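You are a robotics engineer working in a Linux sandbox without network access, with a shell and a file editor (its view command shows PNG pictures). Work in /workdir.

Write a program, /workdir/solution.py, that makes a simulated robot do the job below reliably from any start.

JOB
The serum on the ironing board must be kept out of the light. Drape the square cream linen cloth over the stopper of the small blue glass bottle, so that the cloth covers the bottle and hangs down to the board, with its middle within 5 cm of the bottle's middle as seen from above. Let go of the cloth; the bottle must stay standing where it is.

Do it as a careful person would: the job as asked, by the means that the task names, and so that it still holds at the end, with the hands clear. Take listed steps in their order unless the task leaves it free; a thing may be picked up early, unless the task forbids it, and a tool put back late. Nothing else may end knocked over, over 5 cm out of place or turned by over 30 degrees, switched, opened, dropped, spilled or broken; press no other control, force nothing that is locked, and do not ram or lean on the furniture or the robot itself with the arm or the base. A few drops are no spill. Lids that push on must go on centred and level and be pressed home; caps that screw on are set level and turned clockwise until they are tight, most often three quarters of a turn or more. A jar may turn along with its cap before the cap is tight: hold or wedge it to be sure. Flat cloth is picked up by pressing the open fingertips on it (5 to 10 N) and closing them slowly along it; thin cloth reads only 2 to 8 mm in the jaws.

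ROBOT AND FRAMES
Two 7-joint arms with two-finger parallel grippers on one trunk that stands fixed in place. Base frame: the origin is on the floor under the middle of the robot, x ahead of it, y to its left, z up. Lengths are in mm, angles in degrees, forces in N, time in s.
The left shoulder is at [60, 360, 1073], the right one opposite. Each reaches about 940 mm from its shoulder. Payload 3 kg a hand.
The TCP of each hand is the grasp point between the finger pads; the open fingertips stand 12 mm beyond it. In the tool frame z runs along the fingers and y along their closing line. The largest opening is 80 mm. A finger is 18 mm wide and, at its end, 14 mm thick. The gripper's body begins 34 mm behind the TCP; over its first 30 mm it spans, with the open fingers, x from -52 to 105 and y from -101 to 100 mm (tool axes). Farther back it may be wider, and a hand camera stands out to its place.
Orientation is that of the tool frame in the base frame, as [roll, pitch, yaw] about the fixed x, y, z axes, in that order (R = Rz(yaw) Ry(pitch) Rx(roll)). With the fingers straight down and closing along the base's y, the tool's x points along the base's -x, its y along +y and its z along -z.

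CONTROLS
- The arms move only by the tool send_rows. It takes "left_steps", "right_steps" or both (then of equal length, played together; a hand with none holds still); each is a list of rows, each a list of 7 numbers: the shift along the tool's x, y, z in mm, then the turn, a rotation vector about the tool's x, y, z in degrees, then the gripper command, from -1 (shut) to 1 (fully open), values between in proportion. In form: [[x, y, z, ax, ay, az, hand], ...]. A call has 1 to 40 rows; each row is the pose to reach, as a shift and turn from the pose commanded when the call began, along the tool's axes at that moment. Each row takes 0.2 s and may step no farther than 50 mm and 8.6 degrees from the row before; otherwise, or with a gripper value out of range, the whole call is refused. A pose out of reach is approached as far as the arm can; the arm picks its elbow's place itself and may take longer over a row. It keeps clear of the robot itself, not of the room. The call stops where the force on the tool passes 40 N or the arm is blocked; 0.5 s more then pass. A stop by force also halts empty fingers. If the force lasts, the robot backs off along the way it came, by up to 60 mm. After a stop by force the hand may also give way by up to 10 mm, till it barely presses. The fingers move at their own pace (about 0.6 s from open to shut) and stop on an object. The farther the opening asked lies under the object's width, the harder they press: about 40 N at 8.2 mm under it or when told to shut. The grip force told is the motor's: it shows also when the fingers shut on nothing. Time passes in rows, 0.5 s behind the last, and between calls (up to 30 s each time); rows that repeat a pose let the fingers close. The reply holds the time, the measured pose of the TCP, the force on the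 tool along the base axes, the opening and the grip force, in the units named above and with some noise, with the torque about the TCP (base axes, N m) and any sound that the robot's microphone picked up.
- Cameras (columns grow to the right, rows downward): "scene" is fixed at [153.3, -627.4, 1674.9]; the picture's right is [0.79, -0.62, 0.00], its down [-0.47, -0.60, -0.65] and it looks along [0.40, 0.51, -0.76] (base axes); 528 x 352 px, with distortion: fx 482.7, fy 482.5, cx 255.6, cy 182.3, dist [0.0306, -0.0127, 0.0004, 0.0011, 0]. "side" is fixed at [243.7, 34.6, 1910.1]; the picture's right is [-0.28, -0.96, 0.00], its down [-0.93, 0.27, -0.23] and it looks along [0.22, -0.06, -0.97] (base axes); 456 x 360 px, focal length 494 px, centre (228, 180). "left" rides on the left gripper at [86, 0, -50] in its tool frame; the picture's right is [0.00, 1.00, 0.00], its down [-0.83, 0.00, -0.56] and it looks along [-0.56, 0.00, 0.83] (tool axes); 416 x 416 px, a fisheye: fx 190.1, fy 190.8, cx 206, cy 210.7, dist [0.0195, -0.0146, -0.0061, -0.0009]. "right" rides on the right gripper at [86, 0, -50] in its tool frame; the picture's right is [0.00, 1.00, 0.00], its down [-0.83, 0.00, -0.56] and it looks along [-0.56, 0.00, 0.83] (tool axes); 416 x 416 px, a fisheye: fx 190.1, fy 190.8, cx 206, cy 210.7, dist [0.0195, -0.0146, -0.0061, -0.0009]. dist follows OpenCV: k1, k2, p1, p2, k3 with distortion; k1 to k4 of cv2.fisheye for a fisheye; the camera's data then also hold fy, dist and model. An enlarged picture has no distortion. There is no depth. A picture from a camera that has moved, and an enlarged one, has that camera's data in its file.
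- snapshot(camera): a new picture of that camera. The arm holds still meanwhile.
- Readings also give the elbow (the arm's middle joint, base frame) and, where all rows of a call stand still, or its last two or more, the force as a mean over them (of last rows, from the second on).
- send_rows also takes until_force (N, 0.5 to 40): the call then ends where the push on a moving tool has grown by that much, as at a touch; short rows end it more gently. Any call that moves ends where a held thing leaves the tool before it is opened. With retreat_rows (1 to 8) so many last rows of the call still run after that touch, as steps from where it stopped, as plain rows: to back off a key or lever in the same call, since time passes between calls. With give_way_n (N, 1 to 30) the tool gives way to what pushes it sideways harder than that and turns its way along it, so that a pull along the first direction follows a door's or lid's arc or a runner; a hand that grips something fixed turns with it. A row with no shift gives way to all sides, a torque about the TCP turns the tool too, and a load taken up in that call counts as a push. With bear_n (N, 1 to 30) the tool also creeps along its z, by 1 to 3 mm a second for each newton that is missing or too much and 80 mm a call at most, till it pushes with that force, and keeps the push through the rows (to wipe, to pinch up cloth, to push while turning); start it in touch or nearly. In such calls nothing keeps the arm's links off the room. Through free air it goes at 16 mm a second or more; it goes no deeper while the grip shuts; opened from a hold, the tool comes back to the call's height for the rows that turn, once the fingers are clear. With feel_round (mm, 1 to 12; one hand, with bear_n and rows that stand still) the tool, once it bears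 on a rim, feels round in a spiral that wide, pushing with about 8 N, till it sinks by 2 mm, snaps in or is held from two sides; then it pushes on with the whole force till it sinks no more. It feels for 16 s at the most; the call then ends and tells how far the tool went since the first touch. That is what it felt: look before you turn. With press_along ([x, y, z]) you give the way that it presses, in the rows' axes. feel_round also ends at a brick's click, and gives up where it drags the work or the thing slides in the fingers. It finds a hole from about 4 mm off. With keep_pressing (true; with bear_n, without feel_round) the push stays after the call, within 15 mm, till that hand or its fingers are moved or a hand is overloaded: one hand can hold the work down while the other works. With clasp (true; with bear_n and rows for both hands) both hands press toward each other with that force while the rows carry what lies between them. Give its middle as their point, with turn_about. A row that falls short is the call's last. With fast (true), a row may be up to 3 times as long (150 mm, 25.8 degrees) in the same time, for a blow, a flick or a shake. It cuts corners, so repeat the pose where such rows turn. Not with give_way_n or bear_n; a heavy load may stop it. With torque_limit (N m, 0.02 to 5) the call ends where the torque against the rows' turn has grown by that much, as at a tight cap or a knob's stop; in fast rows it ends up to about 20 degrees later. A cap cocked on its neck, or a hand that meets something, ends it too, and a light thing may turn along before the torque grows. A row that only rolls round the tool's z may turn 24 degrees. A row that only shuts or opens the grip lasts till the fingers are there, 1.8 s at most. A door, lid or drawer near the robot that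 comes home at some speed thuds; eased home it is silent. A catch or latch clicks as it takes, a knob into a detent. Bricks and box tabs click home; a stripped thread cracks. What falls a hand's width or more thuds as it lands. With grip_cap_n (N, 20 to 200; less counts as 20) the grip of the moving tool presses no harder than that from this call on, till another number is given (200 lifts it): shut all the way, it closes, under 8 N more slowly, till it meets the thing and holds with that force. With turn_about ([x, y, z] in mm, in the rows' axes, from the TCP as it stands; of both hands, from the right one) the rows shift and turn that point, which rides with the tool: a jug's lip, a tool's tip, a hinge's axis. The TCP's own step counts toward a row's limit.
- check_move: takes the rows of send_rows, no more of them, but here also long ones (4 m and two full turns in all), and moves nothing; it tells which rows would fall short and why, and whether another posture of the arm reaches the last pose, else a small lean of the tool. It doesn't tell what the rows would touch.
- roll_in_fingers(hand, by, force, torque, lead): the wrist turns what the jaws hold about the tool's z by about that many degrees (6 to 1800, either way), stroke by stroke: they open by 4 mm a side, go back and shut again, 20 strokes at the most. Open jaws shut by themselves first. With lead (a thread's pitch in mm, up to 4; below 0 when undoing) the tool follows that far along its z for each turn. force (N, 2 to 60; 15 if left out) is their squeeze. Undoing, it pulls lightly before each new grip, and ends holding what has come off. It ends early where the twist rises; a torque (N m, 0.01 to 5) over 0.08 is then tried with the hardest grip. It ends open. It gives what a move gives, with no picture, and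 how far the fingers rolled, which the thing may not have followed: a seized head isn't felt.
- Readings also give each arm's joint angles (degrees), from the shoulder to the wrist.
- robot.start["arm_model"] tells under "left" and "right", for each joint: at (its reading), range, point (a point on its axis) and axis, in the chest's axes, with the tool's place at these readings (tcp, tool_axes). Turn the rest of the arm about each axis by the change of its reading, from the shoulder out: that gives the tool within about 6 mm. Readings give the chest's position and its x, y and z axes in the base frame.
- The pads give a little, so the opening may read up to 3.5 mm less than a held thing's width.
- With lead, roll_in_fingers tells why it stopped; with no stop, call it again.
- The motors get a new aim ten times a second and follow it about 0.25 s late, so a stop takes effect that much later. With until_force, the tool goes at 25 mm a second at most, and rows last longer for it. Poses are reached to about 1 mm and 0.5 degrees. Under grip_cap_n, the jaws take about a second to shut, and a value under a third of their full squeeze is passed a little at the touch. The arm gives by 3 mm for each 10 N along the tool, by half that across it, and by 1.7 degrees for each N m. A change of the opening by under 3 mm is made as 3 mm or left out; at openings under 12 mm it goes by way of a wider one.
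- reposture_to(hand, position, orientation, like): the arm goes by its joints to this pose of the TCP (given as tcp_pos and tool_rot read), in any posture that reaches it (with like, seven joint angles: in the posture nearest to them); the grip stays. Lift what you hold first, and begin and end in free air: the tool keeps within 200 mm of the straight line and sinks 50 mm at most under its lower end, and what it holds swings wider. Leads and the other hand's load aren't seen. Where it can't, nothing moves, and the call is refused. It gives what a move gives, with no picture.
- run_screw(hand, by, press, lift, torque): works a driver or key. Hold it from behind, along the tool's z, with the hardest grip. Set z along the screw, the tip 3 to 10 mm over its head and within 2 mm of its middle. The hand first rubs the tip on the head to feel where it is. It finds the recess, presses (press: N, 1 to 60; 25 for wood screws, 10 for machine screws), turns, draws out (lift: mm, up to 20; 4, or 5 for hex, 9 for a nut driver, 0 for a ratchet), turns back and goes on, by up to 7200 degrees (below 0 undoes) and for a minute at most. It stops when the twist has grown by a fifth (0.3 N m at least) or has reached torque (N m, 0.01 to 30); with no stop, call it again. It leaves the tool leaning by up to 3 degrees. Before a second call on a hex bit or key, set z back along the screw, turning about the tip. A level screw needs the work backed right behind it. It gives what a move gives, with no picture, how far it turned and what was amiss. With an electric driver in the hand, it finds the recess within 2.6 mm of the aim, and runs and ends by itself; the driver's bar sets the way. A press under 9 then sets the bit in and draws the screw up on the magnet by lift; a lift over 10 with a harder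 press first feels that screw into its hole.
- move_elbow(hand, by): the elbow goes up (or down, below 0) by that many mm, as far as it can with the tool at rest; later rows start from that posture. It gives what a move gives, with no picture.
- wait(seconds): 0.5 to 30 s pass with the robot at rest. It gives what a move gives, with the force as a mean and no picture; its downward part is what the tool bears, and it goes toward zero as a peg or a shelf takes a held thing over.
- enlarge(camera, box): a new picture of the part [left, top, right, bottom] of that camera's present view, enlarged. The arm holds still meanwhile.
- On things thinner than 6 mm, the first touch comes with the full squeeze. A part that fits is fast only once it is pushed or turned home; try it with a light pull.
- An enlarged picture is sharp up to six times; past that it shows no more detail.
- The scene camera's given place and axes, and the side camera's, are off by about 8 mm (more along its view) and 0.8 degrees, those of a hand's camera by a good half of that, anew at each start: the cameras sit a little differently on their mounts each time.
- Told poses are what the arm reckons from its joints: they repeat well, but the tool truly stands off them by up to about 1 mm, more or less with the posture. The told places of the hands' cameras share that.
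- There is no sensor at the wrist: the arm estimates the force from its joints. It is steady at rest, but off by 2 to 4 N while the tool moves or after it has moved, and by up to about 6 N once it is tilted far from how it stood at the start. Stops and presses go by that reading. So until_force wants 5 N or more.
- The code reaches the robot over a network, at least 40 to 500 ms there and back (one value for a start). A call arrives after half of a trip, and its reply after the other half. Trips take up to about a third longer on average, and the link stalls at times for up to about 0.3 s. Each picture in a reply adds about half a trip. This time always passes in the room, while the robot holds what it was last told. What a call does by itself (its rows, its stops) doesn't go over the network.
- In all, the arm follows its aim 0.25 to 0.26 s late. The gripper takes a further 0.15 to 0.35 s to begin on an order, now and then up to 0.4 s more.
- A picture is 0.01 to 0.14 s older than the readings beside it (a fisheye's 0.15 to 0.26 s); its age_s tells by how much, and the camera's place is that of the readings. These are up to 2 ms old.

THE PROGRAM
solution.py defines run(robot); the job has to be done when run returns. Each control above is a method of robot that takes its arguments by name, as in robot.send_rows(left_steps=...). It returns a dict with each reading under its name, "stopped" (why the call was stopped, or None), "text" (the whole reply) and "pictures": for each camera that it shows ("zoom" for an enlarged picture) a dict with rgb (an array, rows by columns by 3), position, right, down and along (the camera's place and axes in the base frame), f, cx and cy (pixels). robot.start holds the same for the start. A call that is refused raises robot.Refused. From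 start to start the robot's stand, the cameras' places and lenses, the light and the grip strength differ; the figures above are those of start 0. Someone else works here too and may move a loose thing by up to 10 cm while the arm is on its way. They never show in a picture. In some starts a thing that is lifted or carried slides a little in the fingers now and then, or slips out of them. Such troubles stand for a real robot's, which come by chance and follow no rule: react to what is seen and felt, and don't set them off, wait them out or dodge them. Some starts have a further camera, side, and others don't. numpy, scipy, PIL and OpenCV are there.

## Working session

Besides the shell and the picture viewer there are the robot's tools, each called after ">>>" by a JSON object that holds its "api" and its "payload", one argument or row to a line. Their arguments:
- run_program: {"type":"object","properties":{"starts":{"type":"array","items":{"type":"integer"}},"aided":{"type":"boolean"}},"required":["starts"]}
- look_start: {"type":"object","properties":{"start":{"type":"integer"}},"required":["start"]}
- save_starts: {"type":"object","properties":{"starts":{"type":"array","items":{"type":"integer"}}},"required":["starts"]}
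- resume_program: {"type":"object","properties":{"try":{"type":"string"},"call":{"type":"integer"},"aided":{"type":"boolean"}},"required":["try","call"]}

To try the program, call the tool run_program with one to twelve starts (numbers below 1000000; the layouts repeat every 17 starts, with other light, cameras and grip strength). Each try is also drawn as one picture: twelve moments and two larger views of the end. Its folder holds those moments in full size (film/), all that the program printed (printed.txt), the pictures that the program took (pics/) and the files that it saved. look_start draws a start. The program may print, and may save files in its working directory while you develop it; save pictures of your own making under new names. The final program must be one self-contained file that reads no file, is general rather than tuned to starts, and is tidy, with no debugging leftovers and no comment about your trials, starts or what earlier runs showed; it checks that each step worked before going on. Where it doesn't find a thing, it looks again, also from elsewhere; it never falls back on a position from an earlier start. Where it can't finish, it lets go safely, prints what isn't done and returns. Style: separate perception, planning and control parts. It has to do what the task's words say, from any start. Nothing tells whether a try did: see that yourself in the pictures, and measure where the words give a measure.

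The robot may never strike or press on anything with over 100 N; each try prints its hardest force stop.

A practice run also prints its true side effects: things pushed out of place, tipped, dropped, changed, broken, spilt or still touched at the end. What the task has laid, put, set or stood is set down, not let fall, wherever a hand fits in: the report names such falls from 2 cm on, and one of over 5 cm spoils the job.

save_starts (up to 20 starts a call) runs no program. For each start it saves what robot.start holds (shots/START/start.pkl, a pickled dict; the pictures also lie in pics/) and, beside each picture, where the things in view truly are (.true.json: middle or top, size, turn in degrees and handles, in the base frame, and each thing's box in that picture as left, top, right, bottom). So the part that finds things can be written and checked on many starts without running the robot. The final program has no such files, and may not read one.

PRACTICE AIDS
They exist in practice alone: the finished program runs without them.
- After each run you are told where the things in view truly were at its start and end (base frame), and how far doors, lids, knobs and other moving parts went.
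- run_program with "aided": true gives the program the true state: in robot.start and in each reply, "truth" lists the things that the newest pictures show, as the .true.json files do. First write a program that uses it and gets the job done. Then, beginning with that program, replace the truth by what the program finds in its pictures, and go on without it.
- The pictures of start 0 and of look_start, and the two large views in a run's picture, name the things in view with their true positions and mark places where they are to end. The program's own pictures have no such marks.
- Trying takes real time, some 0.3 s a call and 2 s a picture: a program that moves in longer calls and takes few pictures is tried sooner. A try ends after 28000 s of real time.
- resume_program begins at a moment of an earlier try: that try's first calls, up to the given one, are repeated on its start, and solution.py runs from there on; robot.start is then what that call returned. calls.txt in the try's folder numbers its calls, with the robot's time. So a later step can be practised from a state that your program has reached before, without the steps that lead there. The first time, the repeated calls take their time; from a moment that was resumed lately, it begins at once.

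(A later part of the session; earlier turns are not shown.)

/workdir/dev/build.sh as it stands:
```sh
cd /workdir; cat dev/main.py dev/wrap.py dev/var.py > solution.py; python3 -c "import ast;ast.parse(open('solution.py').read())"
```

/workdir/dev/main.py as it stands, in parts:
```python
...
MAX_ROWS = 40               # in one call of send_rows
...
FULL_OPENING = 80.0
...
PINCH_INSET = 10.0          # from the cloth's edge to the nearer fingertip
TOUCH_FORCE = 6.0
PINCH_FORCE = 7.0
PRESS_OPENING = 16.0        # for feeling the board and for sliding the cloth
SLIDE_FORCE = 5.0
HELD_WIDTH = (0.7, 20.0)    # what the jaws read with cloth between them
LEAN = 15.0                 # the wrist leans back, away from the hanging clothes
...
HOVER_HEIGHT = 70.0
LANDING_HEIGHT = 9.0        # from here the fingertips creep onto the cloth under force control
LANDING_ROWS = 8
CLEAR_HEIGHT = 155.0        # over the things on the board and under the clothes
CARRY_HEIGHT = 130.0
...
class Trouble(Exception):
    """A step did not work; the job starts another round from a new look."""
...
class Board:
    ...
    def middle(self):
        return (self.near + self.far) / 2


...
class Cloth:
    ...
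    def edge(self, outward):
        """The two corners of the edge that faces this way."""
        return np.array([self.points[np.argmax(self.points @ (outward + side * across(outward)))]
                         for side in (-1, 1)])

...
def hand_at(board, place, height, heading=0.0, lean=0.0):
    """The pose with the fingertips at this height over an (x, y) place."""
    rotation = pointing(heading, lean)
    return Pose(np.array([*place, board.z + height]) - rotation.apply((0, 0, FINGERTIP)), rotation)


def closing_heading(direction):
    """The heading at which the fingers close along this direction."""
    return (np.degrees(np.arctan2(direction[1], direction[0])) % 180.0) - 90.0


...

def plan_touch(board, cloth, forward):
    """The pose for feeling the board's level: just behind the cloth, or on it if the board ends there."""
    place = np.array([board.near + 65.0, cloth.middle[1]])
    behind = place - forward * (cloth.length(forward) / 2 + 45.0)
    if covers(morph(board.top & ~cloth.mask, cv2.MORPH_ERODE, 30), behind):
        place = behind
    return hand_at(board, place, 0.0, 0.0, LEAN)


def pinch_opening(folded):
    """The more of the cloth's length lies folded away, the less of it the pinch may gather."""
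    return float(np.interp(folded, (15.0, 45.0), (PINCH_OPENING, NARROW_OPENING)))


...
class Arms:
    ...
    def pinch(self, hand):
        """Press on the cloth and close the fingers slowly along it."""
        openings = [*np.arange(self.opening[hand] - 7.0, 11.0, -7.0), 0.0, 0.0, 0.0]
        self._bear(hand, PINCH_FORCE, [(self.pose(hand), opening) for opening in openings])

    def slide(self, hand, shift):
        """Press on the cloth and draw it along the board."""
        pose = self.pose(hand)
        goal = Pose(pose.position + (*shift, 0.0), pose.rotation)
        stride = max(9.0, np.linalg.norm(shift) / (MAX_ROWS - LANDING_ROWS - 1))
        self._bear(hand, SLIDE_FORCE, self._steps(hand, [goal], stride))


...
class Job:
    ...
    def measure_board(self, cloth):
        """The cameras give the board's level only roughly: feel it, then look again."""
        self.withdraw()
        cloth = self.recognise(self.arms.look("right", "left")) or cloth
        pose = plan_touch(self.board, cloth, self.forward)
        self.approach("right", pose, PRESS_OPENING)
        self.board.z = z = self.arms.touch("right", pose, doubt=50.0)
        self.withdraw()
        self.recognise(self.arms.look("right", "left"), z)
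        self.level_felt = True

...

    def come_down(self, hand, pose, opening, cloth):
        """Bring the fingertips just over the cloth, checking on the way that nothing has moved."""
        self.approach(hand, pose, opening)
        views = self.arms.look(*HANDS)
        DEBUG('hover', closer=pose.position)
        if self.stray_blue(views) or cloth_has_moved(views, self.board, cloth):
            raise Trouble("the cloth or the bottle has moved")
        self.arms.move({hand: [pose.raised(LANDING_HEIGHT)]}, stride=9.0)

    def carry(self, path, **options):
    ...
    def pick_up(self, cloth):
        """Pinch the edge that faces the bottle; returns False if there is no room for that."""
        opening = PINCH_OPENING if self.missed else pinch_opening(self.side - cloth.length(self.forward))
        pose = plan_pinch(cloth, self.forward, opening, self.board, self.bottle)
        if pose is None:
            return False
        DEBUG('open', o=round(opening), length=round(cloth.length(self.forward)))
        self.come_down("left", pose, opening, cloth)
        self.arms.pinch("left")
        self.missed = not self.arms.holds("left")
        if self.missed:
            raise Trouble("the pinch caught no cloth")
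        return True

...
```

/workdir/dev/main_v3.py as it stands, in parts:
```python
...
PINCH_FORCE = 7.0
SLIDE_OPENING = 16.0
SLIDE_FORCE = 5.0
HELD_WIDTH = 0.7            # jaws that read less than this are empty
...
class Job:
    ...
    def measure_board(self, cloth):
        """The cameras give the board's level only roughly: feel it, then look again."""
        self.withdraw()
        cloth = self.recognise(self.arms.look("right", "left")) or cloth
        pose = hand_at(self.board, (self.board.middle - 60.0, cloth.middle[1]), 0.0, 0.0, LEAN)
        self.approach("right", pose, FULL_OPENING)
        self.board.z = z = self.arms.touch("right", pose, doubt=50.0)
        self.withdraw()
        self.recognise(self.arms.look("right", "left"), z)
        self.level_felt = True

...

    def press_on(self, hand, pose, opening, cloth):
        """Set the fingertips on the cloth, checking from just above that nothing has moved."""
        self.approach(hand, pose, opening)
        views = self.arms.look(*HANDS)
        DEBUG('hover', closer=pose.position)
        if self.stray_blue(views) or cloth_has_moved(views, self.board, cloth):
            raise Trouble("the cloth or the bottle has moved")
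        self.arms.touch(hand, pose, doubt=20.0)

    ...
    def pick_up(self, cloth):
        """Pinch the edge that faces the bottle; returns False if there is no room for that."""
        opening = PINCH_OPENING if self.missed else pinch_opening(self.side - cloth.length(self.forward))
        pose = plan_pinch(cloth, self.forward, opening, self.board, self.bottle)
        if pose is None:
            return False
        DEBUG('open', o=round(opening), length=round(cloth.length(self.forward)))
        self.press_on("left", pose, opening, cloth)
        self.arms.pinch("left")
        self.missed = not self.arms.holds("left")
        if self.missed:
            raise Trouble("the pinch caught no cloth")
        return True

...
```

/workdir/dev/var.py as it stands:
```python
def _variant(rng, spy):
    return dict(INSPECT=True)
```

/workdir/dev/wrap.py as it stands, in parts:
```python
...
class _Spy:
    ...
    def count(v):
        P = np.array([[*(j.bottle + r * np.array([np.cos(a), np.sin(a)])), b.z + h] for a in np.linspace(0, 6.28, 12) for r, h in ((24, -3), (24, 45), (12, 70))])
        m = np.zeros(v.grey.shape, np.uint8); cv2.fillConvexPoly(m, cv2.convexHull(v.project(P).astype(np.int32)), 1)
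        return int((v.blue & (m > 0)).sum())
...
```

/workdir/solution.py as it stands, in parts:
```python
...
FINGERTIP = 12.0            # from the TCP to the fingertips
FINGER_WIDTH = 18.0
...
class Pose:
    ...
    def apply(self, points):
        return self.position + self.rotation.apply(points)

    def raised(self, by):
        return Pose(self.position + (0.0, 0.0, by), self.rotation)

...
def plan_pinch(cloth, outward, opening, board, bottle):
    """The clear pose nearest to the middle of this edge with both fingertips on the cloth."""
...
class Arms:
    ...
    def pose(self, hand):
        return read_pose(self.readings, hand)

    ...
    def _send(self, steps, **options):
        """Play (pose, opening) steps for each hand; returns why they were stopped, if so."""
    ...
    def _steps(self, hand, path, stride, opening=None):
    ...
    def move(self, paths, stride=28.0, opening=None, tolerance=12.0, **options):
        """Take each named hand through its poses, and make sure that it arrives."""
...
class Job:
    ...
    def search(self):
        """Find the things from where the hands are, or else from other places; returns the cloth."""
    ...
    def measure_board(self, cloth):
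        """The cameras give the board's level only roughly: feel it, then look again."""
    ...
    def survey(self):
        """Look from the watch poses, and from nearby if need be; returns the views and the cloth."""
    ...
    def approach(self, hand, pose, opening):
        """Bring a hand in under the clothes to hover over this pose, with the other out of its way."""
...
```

```bash
cd /workdir && grep -n -A22 "def touch" dev/main_v2.py; python3 - <<'EOF'
import glob,re,collections,numpy as np
for run in ['004','005','007','008','009','010','011','012','013','014','015','016','017','021']:
    n=0; lim=[]; false=0; dz=[]; first=0
    for f in glob.glob(f'runs/{run}_*/force.txt'):
        L=[]
        for l in open(f):
            m=re.match(r'(\d+) (\w+) z=([\d.]+) F=\[(.*?)\] stopped=(.*) \[(.*)\]$',l.strip())
            if m: L.append((int(m[1]),m[2],float(m[3]),m[5],m[6]))
        n+=1
        for i,(k,h,z,s,o) in enumerate(L):
            prev=i and L[i-1][0]==k-1
            if 'limit' in s: lim.append((h,o,'follow' if prev else 'first',s.split(' at ')[1][:5]))
            if 'until' in o and not prev and z<930: first+=1
            if 'until' in o and 'changed' in s and 898<z<935: false+=1
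        r=[z for k,h,z,s,o in L if h=='right' and 'until' in o and z<898]; p=[z for k,h,z,s,o in L if h=='left' and 'bear' in o]
        if r and p: dz.append(p[0]-r[0])
    if n: print(run,'runs',n,'first',first,'stops in air',false,lim,'left pinch - right first touch: %.1f..%.1f mean %.1f'%(min(dz),max(dz),np.mean(dz)) if dz else '')
EOF
```

```text
651:    def touch(self, hand, pose, doubt):
652-        """Lower the fingertips onto a surface within doubt of this pose; returns its z.
653-
654-        The force reading is noisy, so a contact counts once it repeats at the same level.
655-        """
656-        self.move({hand: [pose.raised(doubt)]}, stride=14.0)
657-        felt = np.inf
658-        for _ in range(6):
659-            if not self._send({hand: self._steps(hand, [pose.raised(-doubt)], 4.0)}, until_force=6.0):
660-                break
661-            tips = self.pose(hand).apply([(side * FINGER_WIDTH / 2, 0, FINGERTIP) for side in (-1, 1)])
662-            felt, before = tips[:, 2].min(), felt
663-            if abs(felt - before) < 2.5:
664-                return felt
665-        raise Trouble("the board was not felt where it was seen")
666-
667-    def pinch(self, hand):
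668-        """Press on the cloth and close the fingers slowly along it."""
669-        pose, wide = self.pose(hand), self.opening[hand]
670-        openings = [wide] * 3 + list(np.arange(wide - 7.0, 11.0, -7.0)) + [0.0] * 3
671-        self._send({hand: [(pose, opening) for opening in openings]}, bear_n=PINCH_FORCE)
672-        if not self.holds(hand):
673-            raise Trouble("the pinch caught no cloth")
017 runs 3 first 6 stops in air 0 [] left pinch - right first touch: -0.3..0.4 mean 0.0
021 runs 12 first 25 stops in air 0 [('left', "'bear_n'", 'follow', '48 N ')] left pinch - right first touch: -0.7..0.8 mean -0.0
```

```bash
cd /workdir && cat > dev/exp2.py <<'EOF'

def run(robot):
    job = Job(robot); a = job.arms
    def short(s): return '-' if not s else ('L' + s.split(' at ')[1].split()[0] + 'r' + s.split('row ')[1].split()[0] if 'limit' in s else 'U' if 'changed by' in s else 'X')
    def touch(hand, pose, doubt):
        a.move({hand: [pose.raised(doubt)]}, stride=14.0)
        s = a._send({hand: a._steps(hand, [pose.raised(-doubt)], 3.2)}, until_force=8.0)
        z = min(a.pose(hand).apply((side * FINGER_WIDTH / 2, 0, FINGERTIP))[2] for side in (-1, 1))
        print('level', short(s), round(z, 1))
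        return z
    a.touch = touch
    job.measure_board(job.search())
    views, cloth = job.survey()
    b = job.board
    if abs(b.z - 879.5) > 2: return
    rng = np.random.default_rng(int(abs(robot.start['left_tcp_pos'][0]) * 100))
    base = plan_pinch(cloth, job.forward, 64.0, b, job.bottle)
    job.approach('left', base, 64.0)
    a.move({'left': [base.raised(15)]})
    rec = {'press': [], 'touch': []}
    for i in range(30):
        mode = ('press', 'touch')[i % 2]
        p = Pose(base.position + (rng.uniform(-90, 0), rng.uniform(-120, -10), 0), base.rotation)
        out = []
        S = lambda path, stride, **k: out.append(short(a._send({'left': a._steps('left', path, stride, 64.0)}, **k)))
        S([p.raised(15)], 28.0)
        a.readings = {**a.readings, **robot.wait(seconds=3.0)}
        if mode == 'press':
            S([p.raised(0.3)], 3.2)
        else:
            S([p.raised(-10)], 3.2, until_force=8.0)
        z0, f0 = a.pose('left').position[2], a.readings['left_ft_force'][2]
        out.append(short(a._send({'left': [(a.pose('left'), 64.0)] * 2 + [(a.pose('left'), 59.0)]}, bear_n=7.0)))
        z1, f1 = a.pose('left').position[2], a.readings['left_ft_force'][2]
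        S([a.pose('left').raised(15)], 13.0)
        rec[mode].append((z0 - z1, f0, f1))
        if ''.join(out) not in ('----', '-U--'): print(i, mode, ' '.join(out), f'z {z0:.1f} {z1:.1f} F {f0:.1f} {f1:.1f}')
    for mode, r in rec.items():
        print(mode, 'dz,F0,F1 min', np.min(r, 0).round(1).tolist(), 'max', np.max(r, 0).round(1).tolist())
    a.move({'left': [a.pose('left').raised(50)]})
EOF
cat dev/main_v3.py dev/exp2.py > solution.py; python3 -c "import ast;ast.parse(open('solution.py').read())"
```

```text
(no output)
```

>>> {"api": "run_program", "payload": {
  "starts": [245,251,240,247,248,249,222,178,241,243],
  "aided": true
}}

```text
start 245: the program ran to its end; ended at 305 s after 169 calls; force stops 1, the hardest at 40 N; side effects: none; picture: runs/026_start245/film.png
truly, at the start (base frame, mm): linen guest cloth middle [530.0, -137.0, 880.0], its own corners [[670.0, -277.0, 880.0], [670.0, 3.0, 880.0], [390.0, 3.0, 880.0], [390.0, -277.0, 880.0]], 100% lying open; ironing board top top [530.0, -137.0, 879.0], turned -90.0 degrees; serum cap middle [490.0, 100.0, 938.0], turned 90.0 degrees; serum bottle middle [490.0, 100.0, 901.0], turned 90.0 degrees; iron heat dial middle [515.0, 309.0, 939.0], turned to 0.0 degrees (shut 0.0, open 270.0); deodorant cap middle [560.0, -430.0, 969.0], turned 90.0 degrees; iron middle [530.0, 309.0, 936.0], turned -180.0 degrees; deodorant stick middle [560.0, -430.0, 919.0], turned 90.0 degrees; ironing board middle [530.0, -249.0, 439.0], turned -90.0 degrees
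truly, at the end (base frame, mm): linen guest cloth middle [528.0, -123.0, 881.0], its own corners [[646.0, -274.0, 880.0], [667.0, 3.0, 880.0], [409.0, 5.0, 880.0], [374.0, -215.0, 880.0]], 90% lying open; ironing board top top [530.0, -137.0, 879.0], turned -90.0 degrees; ironing board middle [530.0, -249.0, 439.0], turned -90.0 degrees; serum cap middle [490.0, 100.0, 938.0], turned 90.0 degrees; serum bottle middle [490.0, 100.0, 901.0], turned 90.0 degrees; deodorant cap middle [560.0, -430.0, 969.0], turned 90.0 degrees; deodorant stick middle [560.0, -430.0, 919.0], turned 90.0 degrees
truly, parts that move: iron heat dial turns from 0 (shut) to 270 (open) degrees: 0 at the start, 0 to 0 on the way, 0 at the end
level U 881.3
1 touch - U L40r2 - z 894.5 894.8 F 3.6 1.9
press dz,F0,F1 min [0.0, 4.5, 5.7] max [0.1, 7.7, 8.9]
touch dz,F0,F1 min [-0.3, 1.0, 1.9] max [0.3, 3.6, 9.1]

start 251: the program ran to its end; ended at 310 s after 169 calls; force stops 0; side effects: none; picture: runs/026_start251/film.png
truly, at the start (base frame, mm): linen guest cloth middle [530.0, -138.0, 880.0], its own corners [[670.0, -277.0, 880.0], [670.0, 2.0, 880.0], [390.0, 3.0, 880.0], [390.0, -277.0, 880.0]], 100% lying open; ironing board top top [530.0, -137.0, 879.0], turned -90.0 degrees; iron heat dial middle [515.0, 309.0, 939.0], turned to 0.0 degrees (shut 0.0, open 270.0); serum cap middle [490.0, 100.0, 938.0], turned 90.0 degrees; iron middle [530.0, 309.0, 936.0], turned -180.0 degrees; serum bottle middle [490.0, 100.0, 901.0], turned 90.0 degrees; deodorant cap middle [560.0, -430.0, 969.0], turned 90.0 degrees; deodorant stick middle [560.0, -430.0, 919.0], turned 90.0 degrees; ironing board middle [530.0, -250.0, 439.0], turned -90.0 degrees
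truly, at the end (base frame, mm): linen guest cloth middle [525.0, -119.0, 881.0], its own corners [[639.0, -273.0, 880.0], [666.0, 4.0, 880.0], [427.0, 21.0, 880.0], [368.0, -215.0, 880.0]], 91% lying open; ironing board top top [530.0, -138.0, 879.0], turned -90.0 degrees; serum cap middle [490.0, 100.0, 938.0], turned 90.0 degrees; serum bottle middle [490.0, 100.0, 901.0], turned 90.0 degrees; ironing board middle [530.0, -250.0, 439.0], turned -90.0 degrees; deodorant cap middle [560.0, -430.0, 969.0], turned 90.0 degrees; deodorant stick middle [560.0, -430.0, 919.0], turned 90.0 degrees; iron heat dial middle [515.0, 309.0, 939.0], turned to 0.0 degrees (shut 0.0, open 270.0); iron middle [530.0, 309.0, 936.0], turned -180.0 degrees
truly, parts that move: iron heat dial turns from 0 (shut) to 270 (open) degrees: 0 at the start, 0 to 0 on the way, 0 at the end
level U 880.8
press dz,F0,F1 min [-0.1, 3.4, 5.6] max [0.4, 5.7, 8.0]
touch dz,F0,F1 min [-0.3, 0.9, 4.9] max [0.4, 2.8, 8.6]

start 240: the program ran to its end; ended at 312 s after 169 calls; force stops 0; side effects: none; picture: runs/026_start240/film.png
truly, at the start (base frame, mm): linen guest cloth middle [580.0, -137.0, 880.0], its own corners [[720.0, -277.0, 880.0], [720.0, 3.0, 880.0], [440.0, 3.0, 880.0], [440.0, -277.0, 880.0]], 100% lying open; ironing board top top [580.0, -137.0, 879.0], turned -90.0 degrees; serum cap middle [540.0, 100.0, 938.0], turned 90.0 degrees; serum bottle middle [540.0, 100.0, 901.0], turned 90.0 degrees; iron heat dial middle [565.0, 309.0, 939.0], turned to 0.0 degrees (shut 0.0, open 270.0); iron middle [580.0, 309.0, 936.0], turned -180.0 degrees; deodorant cap middle [610.0, -430.0, 969.0], turned 90.0 degrees; ironing board middle [580.0, -249.0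, 439.0], turned -90.0 degrees; deodorant stick middle [610.0, -430.0, 919.0], turned 90.0 degrees
truly, at the end (base frame, mm): linen guest cloth middle [585.0, -121.0, 881.0], its own corners [[704.0, -274.0, 880.0], [726.0, 4.0, 880.0], [476.0, 20.0, 881.0], [429.0, -222.0, 880.0]], 92% lying open; ironing board top top [580.0, -137.0, 879.0], turned -90.0 degrees; ironing board middle [580.0, -249.0, 439.0], turned -90.0 degrees; serum cap middle [540.0, 100.0, 938.0], turned 90.0 degrees; serum bottle middle [540.0, 100.0, 901.0], turned 90.0 degrees; deodorant cap middle [610.0, -430.0, 969.0], turned 90.0 degrees; deodorant stick middle [610.0, -430.0, 919.0], turned 90.0 degrees; iron heat dial middle [565.0, 309.0, 939.0], turned to 0.0 degrees (shut 0.0, open 270.0); iron middle [580.0, 309.0, 936.0], turned -180.0 degrees
truly, parts that move: iron heat dial turns from 0 (shut) to 270 (open) degrees: 0 at the start, 0 to 0 on the way, 0 at the end
level U 880.6
press dz,F0,F1 min [-0.2, 1.6, 5.9] max [0.2, 4.8, 8.2]
touch dz,F0,F1 min [-0.3, -1.5, 5.3] max [0.3, 1.2, 8.2]

start 247: the program ran to its end; ended at 352 s after 169 calls; force stops 0; side effects: none; picture: runs/026_start247/film.png
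truly, at the start (base frame, mm): linen guest cloth middle [530.0, -88.0, 880.0], its own corners [[670.0, -227.0, 880.0], [670.0, 52.0, 880.0], [390.0, 53.0, 880.0], [390.0, -227.0, 880.0]], 100% lying open; ironing board top top [530.0, -87.0, 879.0], turned -90.0 degrees; iron heat dial middle [515.0, 359.0, 939.0], turned to 0.0 degrees (shut 0.0, open 270.0); serum cap middle [490.0, 150.0, 938.0], turned 90.0 degrees; deodorant cap middle [560.0, -380.0, 969.0], turned 90.0 degrees; iron middle [530.0, 359.0, 936.0], turned -180.0 degrees; serum bottle middle [490.0, 150.0, 901.0], turned 90.0 degrees; deodorant stick middle [560.0, -380.0, 919.0], turned 90.0 degrees; ironing board middle [530.0, -200.0, 439.0], turned -90.0 degrees; iron plug middle [938.0, 359.0, 920.0], turned -90.0 degrees
truly, at the end (base frame, mm): linen guest cloth middle [533.0, -82.0, 880.0], its own corners [[660.0, -227.0, 880.0], [668.0, 51.0, 880.0], [404.0, 40.0, 880.0], [383.0, -187.0, 880.0]], 92% lying open; ironing board top top [530.0, -88.0, 879.0], turned -90.0 degrees; ironing board middle [530.0, -200.0, 439.0], turned -90.0 degrees; serum cap middle [490.0, 150.0, 938.0], turned 90.0 degrees; serum bottle middle [490.0, 150.0, 901.0], turned 90.0 degrees; deodorant cap middle [560.0, -380.0, 969.0], turned 90.0 degrees; deodorant stick middle [560.0, -380.0, 919.0], turned 90.0 degrees
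truly, parts that move: iron heat dial turns from 0 (shut) to 270 (open) degrees: 0 at the start, 0 to 0 on the way, 0 at the end
level U 880.1
press dz,F0,F1 min [-0.1, 2.0, 5.9] max [0.1, 6.9, 7.7]
touch dz,F0,F1 min [-0.2, -2.2, 4.3] max [0.4, 2.0, 7.9]

start 248: the program ran to its end; ended at 300 s after 169 calls; force stops 1, the hardest at 40 N; side effects: none; picture: runs/026_start248/film.png
truly, at the start (base frame, mm): linen guest cloth middle [530.0, -137.0, 880.0], its own corners [[670.0, -277.0, 880.0], [670.0, 3.0, 880.0], [390.0, 3.0, 880.0], [390.0, -277.0, 880.0]], 100% lying open; ironing board top top [530.0, -137.0, 879.0], turned -90.0 degrees; serum cap middle [490.0, 100.0, 938.0], turned 90.0 degrees; serum bottle middle [490.0, 100.0, 901.0], turned 90.0 degrees; iron heat dial middle [515.0, 309.0, 939.0], turned to 0.0 degrees (shut 0.0, open 270.0); deodorant cap middle [560.0, -430.0, 969.0], turned 90.0 degrees; iron middle [530.0, 309.0, 936.0], turned -180.0 degrees; deodorant stick middle [560.0, -430.0, 919.0], turned 90.0 degrees; ironing board middle [530.0, -249.0, 439.0], turned -90.0 degrees
truly, at the end (base frame, mm): linen guest cloth middle [529.0, -126.0, 880.0], its own corners [[650.0, -277.0, 880.0], [671.0, 1.0, 880.0], [409.0, 2.0, 880.0], [375.0, -230.0, 880.0]], 93% lying open; ironing board top top [530.0, -137.0, 879.0], turned -90.0 degrees; serum cap middle [490.0, 100.0, 938.0], turned 90.0 degrees; serum bottle middle [490.0, 100.0, 901.0], turned 90.0 degrees; ironing board middle [530.0, -249.0, 439.0], turned -90.0 degrees; deodorant cap middle [560.0, -430.0, 969.0], turned 90.0 degrees; deodorant stick middle [560.0, -430.0, 919.0], turned 90.0 degrees; iron heat dial middle [515.0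, 309.0, 939.0], turned to 0.0 degrees (shut 0.0, open 270.0); iron middle [530.0, 309.0, 936.0], turned -180.0 degrees
truly, parts that move: iron heat dial turns from 0 (shut) to 270 (open) degrees: 0 at the start, 0 to 0 on the way, 0 at the end
level U 880.6
11 touch - U L40r2 - z 894.1 894.6 F 1.3 0.8
press dz,F0,F1 min [-0.1, 2.8, 4.9] max [0.2, 6.0, 7.7]
touch dz,F0,F1 min [-0.5, 0.0, 0.8] max [0.2, 2.0, 7.2]

start 249: the program ran to its end; ended at 317 s after 169 calls; force stops 0; side effects: none; picture: runs/026_start249/film.png
truly, at the start (base frame, mm): linen guest cloth middle [580.0, -138.0, 880.0], its own corners [[720.0, -277.0, 880.0], [720.0, 2.0, 880.0], [440.0, 3.0, 880.0], [440.0, -277.0, 880.0]], 100% lying open; ironing board top top [580.0, -137.0, 879.0], turned -90.0 degrees; iron heat dial middle [565.0, 309.0, 939.0], turned to 0.0 degrees (shut 0.0, open 270.0); serum cap middle [540.0, 100.0, 938.0], turned 90.0 degrees; iron middle [580.0, 309.0, 936.0], turned -180.0 degrees; serum bottle middle [540.0, 100.0, 901.0], turned 90.0 degrees; deodorant cap middle [610.0, -430.0, 969.0], turned 90.0 degrees; deodorant stick middle [610.0, -430.0, 919.0], turned 90.0 degrees; ironing board middle [580.0, -250.0, 439.0], turned -90.0 degrees
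truly, at the end (base frame, mm): linen guest cloth middle [587.0, -125.0, 881.0], its own corners [[705.0, -277.0, 880.0], [723.0, 1.0, 880.0], [470.0, -2.0, 881.0], [431.0, -220.0, 880.0]], 89% lying open; ironing board top top [580.0, -138.0, 879.0], turned -90.0 degrees; ironing board middle [580.0, -250.0, 439.0], turned -90.0 degrees; serum cap middle [540.0, 100.0, 938.0], turned 90.0 degrees; serum bottle middle [540.0, 100.0, 901.0], turned 90.0 degrees; deodorant cap middle [610.0, -430.0, 969.0], turned 90.0 degrees; deodorant stick middle [610.0, -430.0, 919.0], turned 90.0 degrees; iron heat dial middle [565.0, 309.0, 939.0], turned to 0.0 degrees (shut 0.0, open 270.0); iron middle [580.0, 309.0, 936.0], turned -180.0 degrees
truly, parts that move: iron heat dial turns from 0 (shut) to 270 (open) degrees: 0 at the start, 0 to 0 on the way, 0 at the end
level U 881.5
press dz,F0,F1 min [-0.2, -0.6, 5.4] max [0.5, 2.7, 7.9]
touch dz,F0,F1 min [-0.2, -0.5, 5.0] max [0.4, 0.8, 8.6]

start 222: the program ran to its end; ended at 305 s after 169 calls; force stops 0; side effects: none; picture: runs/026_start222/film.png
truly, at the start (base frame, mm): linen guest cloth middle [530.0, -137.0, 880.0], its own corners [[670.0, -277.0, 880.0], [670.0, 3.0, 880.0], [390.0, 3.0, 880.0], [390.0, -277.0, 880.0]], 100% lying open; ironing board top top [530.0, -137.0, 879.0], turned -90.0 degrees; iron heat dial middle [515.0, 309.0, 939.0], turned to 0.0 degrees (shut 0.0, open 270.0); iron middle [530.0, 309.0, 936.0], turned -180.0 degrees; deodorant cap middle [560.0, -430.0, 969.0], turned 90.0 degrees; serum cap middle [490.0, 100.0, 938.0], turned 90.0 degrees; serum bottle middle [490.0, 100.0, 901.0], turned 90.0 degrees; deodorant stick middle [560.0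, -430.0, 919.0], turned 90.0 degrees; ironing board middle [530.0, -249.0, 439.0], turned -90.0 degrees; iron plug middle [937.0, 309.0, 920.0], turned -90.0 degrees; blouse on a hanger middle [560.0, -116.0, 1545.0], turned 91.0 degrees; t-shirt on a hanger middle [623.0, -107.0, 1496.0], turned 89.0 degrees
truly, at the end (base frame, mm): linen guest cloth middle [531.0, -111.0, 881.0], its own corners [[642.0, -269.0, 880.0], [677.0, 7.0, 880.0], [430.0, 35.0, 881.0], [374.0, -209.0, 880.0]], 93% lying open; ironing board top top [530.0, -137.0, 879.0], turned -90.0 degrees; serum cap middle [490.0, 100.0, 938.0], turned 90.0 degrees; serum bottle middle [490.0, 100.0, 901.0], turned 90.0 degrees; ironing board middle [530.0, -249.0, 439.0], turned -90.0 degrees; deodorant cap middle [560.0, -430.0, 969.0], turned 90.0 degrees; deodorant stick middle [560.0, -430.0, 919.0], turned 90.0 degrees; iron heat dial middle [515.0, 309.0, 939.0], turned to 0.0 degrees (shut 0.0, open 270.0); iron middle [530.0, 309.0, 936.0], turned -180.0 degrees
truly, parts that move: iron heat dial turns from 0 (shut) to 270 (open) degrees: 0 at the start, 0 to 0 on the way, 0 at the end
level U 880.9
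press dz,F0,F1 min [-0.1, 3.9, 6.0] max [0.1, 7.5, 8.9]
touch dz,F0,F1 min [-0.1, 1.5, 5.9] max [0.3, 4.2, 8.4]

start 178: the program ran to its end; ended at 328 s after 169 calls; force stops 0; side effects: none; picture: runs/026_start178/film.png
truly, at the start (base frame, mm): linen guest cloth middle [580.0, -138.0, 880.0], its own corners [[720.0, -277.0, 880.0], [720.0, 2.0, 880.0], [440.0, 3.0, 880.0], [440.0, -277.0, 880.0]], 100% lying open; ironing board top top [580.0, -137.0, 879.0], turned -90.0 degrees; iron heat dial middle [565.0, 309.0, 939.0], turned to 0.0 degrees (shut 0.0, open 270.0); serum cap middle [540.0, 100.0, 938.0], turned 90.0 degrees; serum bottle middle [540.0, 100.0, 901.0], turned 90.0 degrees; iron middle [580.0, 309.0, 936.0], turned -180.0 degrees; deodorant cap middle [610.0, -430.0, 969.0], turned 90.0 degrees; ironing board middle [580.0, -250.0, 439.0], turned -90.0 degrees; deodorant stick middle [610.0, -430.0, 919.0], turned 90.0 degrees; iron plug middle [988.0, 309.0, 920.0], turned -90.0 degrees
truly, at the end (base frame, mm): linen guest cloth middle [581.0, -127.0, 880.0], its own corners [[702.0, -277.0, 880.0], [720.0, 0.0, 880.0], [446.0, -9.0, 880.0], [430.0, -219.0, 880.0]], 90% lying open; ironing board top top [580.0, -138.0, 879.0], turned -90.0 degrees; serum cap middle [540.0, 100.0, 938.0], turned 90.0 degrees; serum bottle middle [540.0, 100.0, 901.0], turned 90.0 degrees; ironing board middle [580.0, -250.0, 439.0], turned -90.0 degrees; deodorant cap middle [610.0, -430.0, 969.0], turned 90.0 degrees; deodorant stick middle [610.0, -430.0, 919.0], turned 90.0 degrees; iron heat dial middle [565.0, 309.0, 939.0], turned to 0.0 degrees (shut 0.0, open 270.0); iron middle [580.0, 309.0, 936.0],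 turned -180.0 degrees
truly, parts that move: iron heat dial turns from 0 (shut) to 270 (open) degrees: 0 at the start, 0 to 0 on the way, 0 at the end
level U 881.0
press dz,F0,F1 min [-0.1, 0.8, 5.7] max [0.2, 5.3, 7.9]
touch dz,F0,F1 min [-0.3, -0.4, 5.8] max [0.4, 1.4, 7.8]

start 241: the program ran to its end; ended at 315 s after 169 calls; force stops 0; side effects: none; picture: runs/026_start241/film.png
truly, at the start (base frame, mm): linen guest cloth middle [530.0, -88.0, 880.0], its own corners [[670.0, -227.0, 880.0], [670.0, 52.0, 880.0], [390.0, 53.0, 880.0], [390.0, -227.0, 880.0]], 100% lying open; ironing board top top [530.0, -87.0, 879.0], turned -90.0 degrees; serum cap middle [490.0, 150.0, 938.0], turned 90.0 degrees; serum bottle middle [490.0, 150.0, 901.0], turned 90.0 degrees; iron heat dial middle [515.0, 359.0, 939.0], turned to 0.0 degrees (shut 0.0, open 270.0); deodorant cap middle [560.0, -380.0, 969.0], turned 90.0 degrees; iron middle [530.0, 359.0, 936.0], turned -180.0 degrees; deodorant stick middle [560.0, -380.0, 919.0], turned 90.0 degrees; ironing board middle [530.0, -200.0, 439.0], turned -90.0 degrees
truly, at the end (base frame, mm): linen guest cloth middle [530.0, -69.0, 881.0], its own corners [[648.0, -222.0, 880.0], [671.0, 56.0, 880.0], [410.0, 60.0, 880.0], [374.0, -166.0, 880.0]], 90% lying open; ironing board top top [530.0, -88.0, 879.0], turned -90.0 degrees; serum cap middle [490.0, 150.0, 938.0], turned 90.0 degrees; serum bottle middle [490.0, 150.0, 901.0], turned 90.0 degrees; ironing board middle [530.0, -200.0, 439.0], turned -90.0 degrees; deodorant cap middle [560.0, -380.0, 969.0], turned 90.0 degrees; deodorant stick middle [560.0, -380.0, 919.0], turned 90.0 degrees; iron heat dial middle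 [515.0, 359.0, 939.0], turned to 0.0 degrees (shut 0.0, open 270.0); iron middle [530.0, 359.0, 936.0], turned -180.0 degrees
truly, parts that move: iron heat dial turns from 0 (shut) to 270 (open) degrees: 0 at the start, 0 to 0 on the way, 0 at the end
level U 880.8
press dz,F0,F1 min [0.0, 3.2, 5.3] max [0.2, 6.4, 8.7]
touch dz,F0,F1 min [-0.1, 0.1, 5.6] max [0.4, 3.7, 8.8]

start 243: the program ran to its end; ended at 325 s after 170 calls; force stops 0; side effects: none; picture: runs/026_start243/film.png
truly, at the start (base frame, mm): linen guest cloth middle [580.0, -138.0, 880.0], its own corners [[720.0, -277.0, 880.0], [720.0, 2.0, 880.0], [440.0, 3.0, 880.0], [440.0, -277.0, 880.0]], 100% lying open; ironing board top top [580.0, -137.0, 879.0], turned -90.0 degrees; serum cap middle [540.0, 100.0, 938.0], turned 90.0 degrees; serum bottle middle [540.0, 100.0, 901.0], turned 90.0 degrees; iron heat dial middle [565.0, 309.0, 939.0], turned to 0.0 degrees (shut 0.0, open 270.0); iron middle [580.0, 309.0, 936.0], turned -180.0 degrees; deodorant cap middle [610.0, -430.0, 969.0], turned 90.0 degrees; ironing board middle [580.0, -250.0, 439.0], turned -90.0 degrees; deodorant stick middle [610.0, -430.0, 919.0], turned 90.0 degrees
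truly, at the end (base frame, mm): linen guest cloth middle [577.0, -128.0, 880.0], its own corners [[690.0, -278.0, 880.0], [710.0, -2.0, 880.0], [457.0, -13.0, 880.0], [424.0, -214.0, 880.0]], 85% lying open; ironing board top top [580.0, -138.0, 879.0], turned -90.0 degrees; ironing board middle [580.0, -250.0, 439.0], turned -90.0 degrees; serum cap middle [540.0, 100.0, 938.0], turned 90.0 degrees; serum bottle middle [540.0, 100.0, 901.0], turned 90.0 degrees; deodorant cap middle [610.0, -430.0, 969.0], turned 90.0 degrees; deodorant stick middle [610.0, -430.0, 919.0], turned 90.0 degrees; iron heat dial middle [565.0, 309.0, 939.0], turned to 0.0 degrees (shut 0.0, open 270.0); iron middle [580.0, 309.0, 936.0], turned -180.0 degrees
truly, parts that move: iron heat dial turns from 0 (shut) to 270 (open) degrees: 0 at the start, 0 to 0 on the way, 0 at the end
level U 879.9
press dz,F0,F1 min [-0.3, 3.9, 5.5] max [0.2, 6.8, 8.0]
touch dz,F0,F1 min [-0.2, 0.1, 5.7] max [0.3, 4.0, 8.9]
```

```bash
cd /workdir && python3 - <<'EOF'
import re
s=open('dev/main.py').read()
def rep(a,b):
    global s
    assert s.count(a)==1,(s.count(a),a)
    s=s.replace(a,b)
def cut(a,b,new=''):
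    global s
    i=s.index(a); j=s.index(b,i); s=s[:i]+new+s[j:]
cut('def plan_touch(','def pinch_opening(')
rep('''PRESS_OPENING = 16.0        # for feeling the board and for sliding the cloth
''','''SLIDE_OPENING = 16.0
''')
rep('''        pose = plan_touch(self.board, cloth, self.forward)
        self.approach("right", pose, PRESS_OPENING)
''','''        pose = hand_at(self.board, (self.board.middle - 60.0, cloth.middle[1]), 0.0, 0.0, LEAN)
        self.approach("right", pose, FULL_OPENING)
''')
s=s.replace('PRESS_OPENING','SLIDE_OPENING')
rep('''LANDING_HEIGHT = 9.0        # from here the fingertips creep onto the cloth under force control
LANDING_ROWS = 8
''','')
rep('''TOUCH_FORCE = 6.0
''','''LANDING_STRIDE = 3.2        # per row: the fingertips meet the cloth at a steady speed
PRESS_DEPTH = 2.5           # aimed this far under the surface, the arm's give makes a firm contact
TOUCH_FORCE = 8.0
''')
rep('''def closing_heading(direction):''','''def tip_level(pose):
    """The z of the fingertips' lower edge."""
    return min(pose.apply((side * FINGER_WIDTH / 2, 0, FINGERTIP))[2] for side in (-1, 1))


def closing_heading(direction):''')
cut('    def touch(self, hand, pose, doubt):','    def pinch(self, hand):','''    def touch(self, hand, pose, doubt):
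        """Lower the fingertips onto a surface within doubt of this pose; returns its z.

        The force reading is noisy, so a contact counts once it repeats at the same level.
        """
        start, felt = pose.raised(doubt), np.inf
        for _ in range(5):
            self.move({hand: [start]}, stride=14.0)
            descent = self._steps(hand, [pose.raised(-doubt)], LANDING_STRIDE)
            if not self._send({hand: descent}, until_force=TOUCH_FORCE):
                break
            felt, before = tip_level(self.pose(hand)), felt
            if abs(felt - before) < 2.0:
                return min(felt, before)
            start = self.pose(hand).raised(12.0)
        raise Trouble("the board was not felt where it was seen")

    def land(self, hand, pose, z):
        """Set the fingertips firmly on a surface at this level, straight above or below the pose."""
        contact = pose.raised(z - tip_level(pose))
        self.move({hand: [contact.raised(14.0)]}, stride=14.0)
        self.move({hand: [contact.raised(-PRESS_DEPTH)]}, stride=LANDING_STRIDE)

    def _bear(self, hand, force, steps):
        """Play the steps while the fingertips bear on the cloth with this force."""
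        settling = [(self.pose(hand), self.opening[hand])] * 3
        stopped = self._send({hand: settling + steps}, bear_n=force)
        if stopped:
            raise Trouble(stopped)

''')
rep('''        """Press on the cloth and close the fingers slowly along it."""''','''        """Close the fingers slowly along the cloth."""''')
rep('''        """Press on the cloth and draw it along the board."""''','''        """Draw the cloth under the fingertips along the board."""''')
rep('''        stride = max(9.0, np.linalg.norm(shift) / (MAX_ROWS - LANDING_ROWS - 1))
        self._bear(hand, SLIDE_FORCE, self._steps(hand, [goal], stride))
''','''        self._bear(hand, SLIDE_FORCE, self._steps(hand, [goal], 9.0))
''')
rep('''    def come_down(self, hand, pose, opening, cloth):
        """Bring the fingertips just over the cloth, checking on the way that nothing has moved."""''','''    def press_on(self, hand, pose, opening, cloth):
        """Set the fingertips on the cloth, checking from just above that nothing has moved."""''')
s=s.replace('self.come_down(','self.press_on(')
rep('''        self.arms.move({hand: [pose.raised(LANDING_HEIGHT)]}, stride=9.0)
''','''        self.arms.land(hand, pose, self.board.z)
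''')
open('dev/main.py','w').write(s)
EOF
diff dev/main_v3.py dev/main.py; bash dev/build.sh
```

```text
17a18
> MAX_ROWS = 40               # in one call of send_rows
47c48,50
< TOUCH_FORCE = 6.0
---
> LANDING_STRIDE = 3.2        # per row: the fingertips meet the cloth at a steady speed
> PRESS_DEPTH = 2.5           # aimed this far under the surface, the arm's give makes a firm contact
> TOUCH_FORCE = 8.0
51c54
< HELD_WIDTH = 0.7            # jaws that read less than this are empty
---
> HELD_WIDTH = (0.7, 20.0)    # what the jaws read with cloth between them
472a476,480
> def tip_level(pose):
>     """The z of the fingertips' lower edge."""
>     return min(pose.apply((side * FINGER_WIDTH / 2, 0, FINGERTIP))[2] for side in (-1, 1))
> 
> 
621c629
<         return self.opening[hand] == 0 and self.width(hand) > HELD_WIDTH
---
>         return self.opening[hand] == 0 and HELD_WIDTH[0] < self.width(hand) < HELD_WIDTH[1]
633c641
<         for first in range(0, max(map(len, steps.values())), 40):
---
>         for first in range(0, max(map(len, steps.values())), MAX_ROWS):
642c650
<                     for pose, opening in hand_steps[first:first + 40]]
---
>                     for pose, opening in hand_steps[first:first + MAX_ROWS]]
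678c686
<         The force reading is noisy, so a contact counts once a short, slow push gets no deeper.
---
>         The force reading is noisy, so a contact counts once it repeats at the same level.
680,689c688,692
<         self.move({hand: [pose.raised(doubt)]}, stride=14.0)
<         felt = False
<         for _ in range(10):
<             before = self.pose(hand)
<             goal, stride = (before.raised(-5.0), 1.0) if felt else (pose.raised(-doubt), 2.5)
<             stopped = self._send({hand: self._steps(hand, [goal], stride)}, until_force=TOUCH_FORCE)
<             after = self.pose(hand)
<             if felt and before.position[2] - after.position[2] < 1.5:
<                 return min(after.apply((side * FINGER_WIDTH / 2, 0, FINGERTIP))[2] for side in (-1, 1))
<             if not felt and not stopped:
---
>         start, felt = pose.raised(doubt), np.inf
>         for _ in range(5):
>             self.move({hand: [start]}, stride=14.0)
>             descent = self._steps(hand, [pose.raised(-doubt)], LANDING_STRIDE)
>             if not self._send({hand: descent}, until_force=TOUCH_FORCE):
691c694,697
<             felt = bool(stopped)
---
>             felt, before = tip_level(self.pose(hand)), felt
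>             if abs(felt - before) < 2.0:
>                 return min(felt, before)
>             start = self.pose(hand).raised(12.0)
693a700,712
>     def land(self, hand, pose, z):
>         """Set the fingertips firmly on a surface at this level, straight above or below the pose."""
>         contact = pose.raised(z - tip_level(pose))
>         self.move({hand: [contact.raised(14.0)]}, stride=14.0)
>         self.move({hand: [contact.raised(-PRESS_DEPTH)]}, stride=LANDING_STRIDE)
> 
>     def _bear(self, hand, force, steps):
>         """Play the steps while the fingertips bear on the cloth with this force."""
>         settling = [(self.pose(hand), self.opening[hand])] * 3
>         stopped = self._send({hand: settling + steps}, bear_n=force)
>         if stopped:
>             raise Trouble(stopped)
> 
695,698c714,716
<         """Press on the cloth and close the fingers slowly along it."""
<         pose, wide = self.pose(hand), self.opening[hand]
<         openings = [wide] * 3 + list(np.arange(wide - 7.0, 11.0, -7.0)) + [0.0] * 3
<         self._send({hand: [(pose, opening) for opening in openings]}, bear_n=PINCH_FORCE)
---
>         """Close the fingers slowly along the cloth."""
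>         openings = [*np.arange(self.opening[hand] - 7.0, 11.0, -7.0), 0.0, 0.0, 0.0]
>         self._bear(hand, PINCH_FORCE, [(self.pose(hand), opening) for opening in openings])
701c719
<         """Press on the cloth and draw it along the board."""
---
>         """Draw the cloth under the fingertips along the board."""
704,707c722
<         steps = [(pose, self.opening[hand])] * 3 + self._steps(hand, [goal], 9.0)
<         stopped = self._send({hand: steps}, bear_n=SLIDE_FORCE)
<         if stopped:
<             raise Trouble(stopped)
---
>         self._bear(hand, SLIDE_FORCE, self._steps(hand, [goal], 9.0))
847c862
<         self.arms.touch(hand, pose, doubt=20.0)
---
>         self.arms.land(hand, pose, self.board.z)
863c878
<             self.arms.grip("left", max(self.arms.opening["left"], RELEASE_OPENING))
---
>             self.arms.grip("left", max(self.arms.width("left"), RELEASE_OPENING))
```

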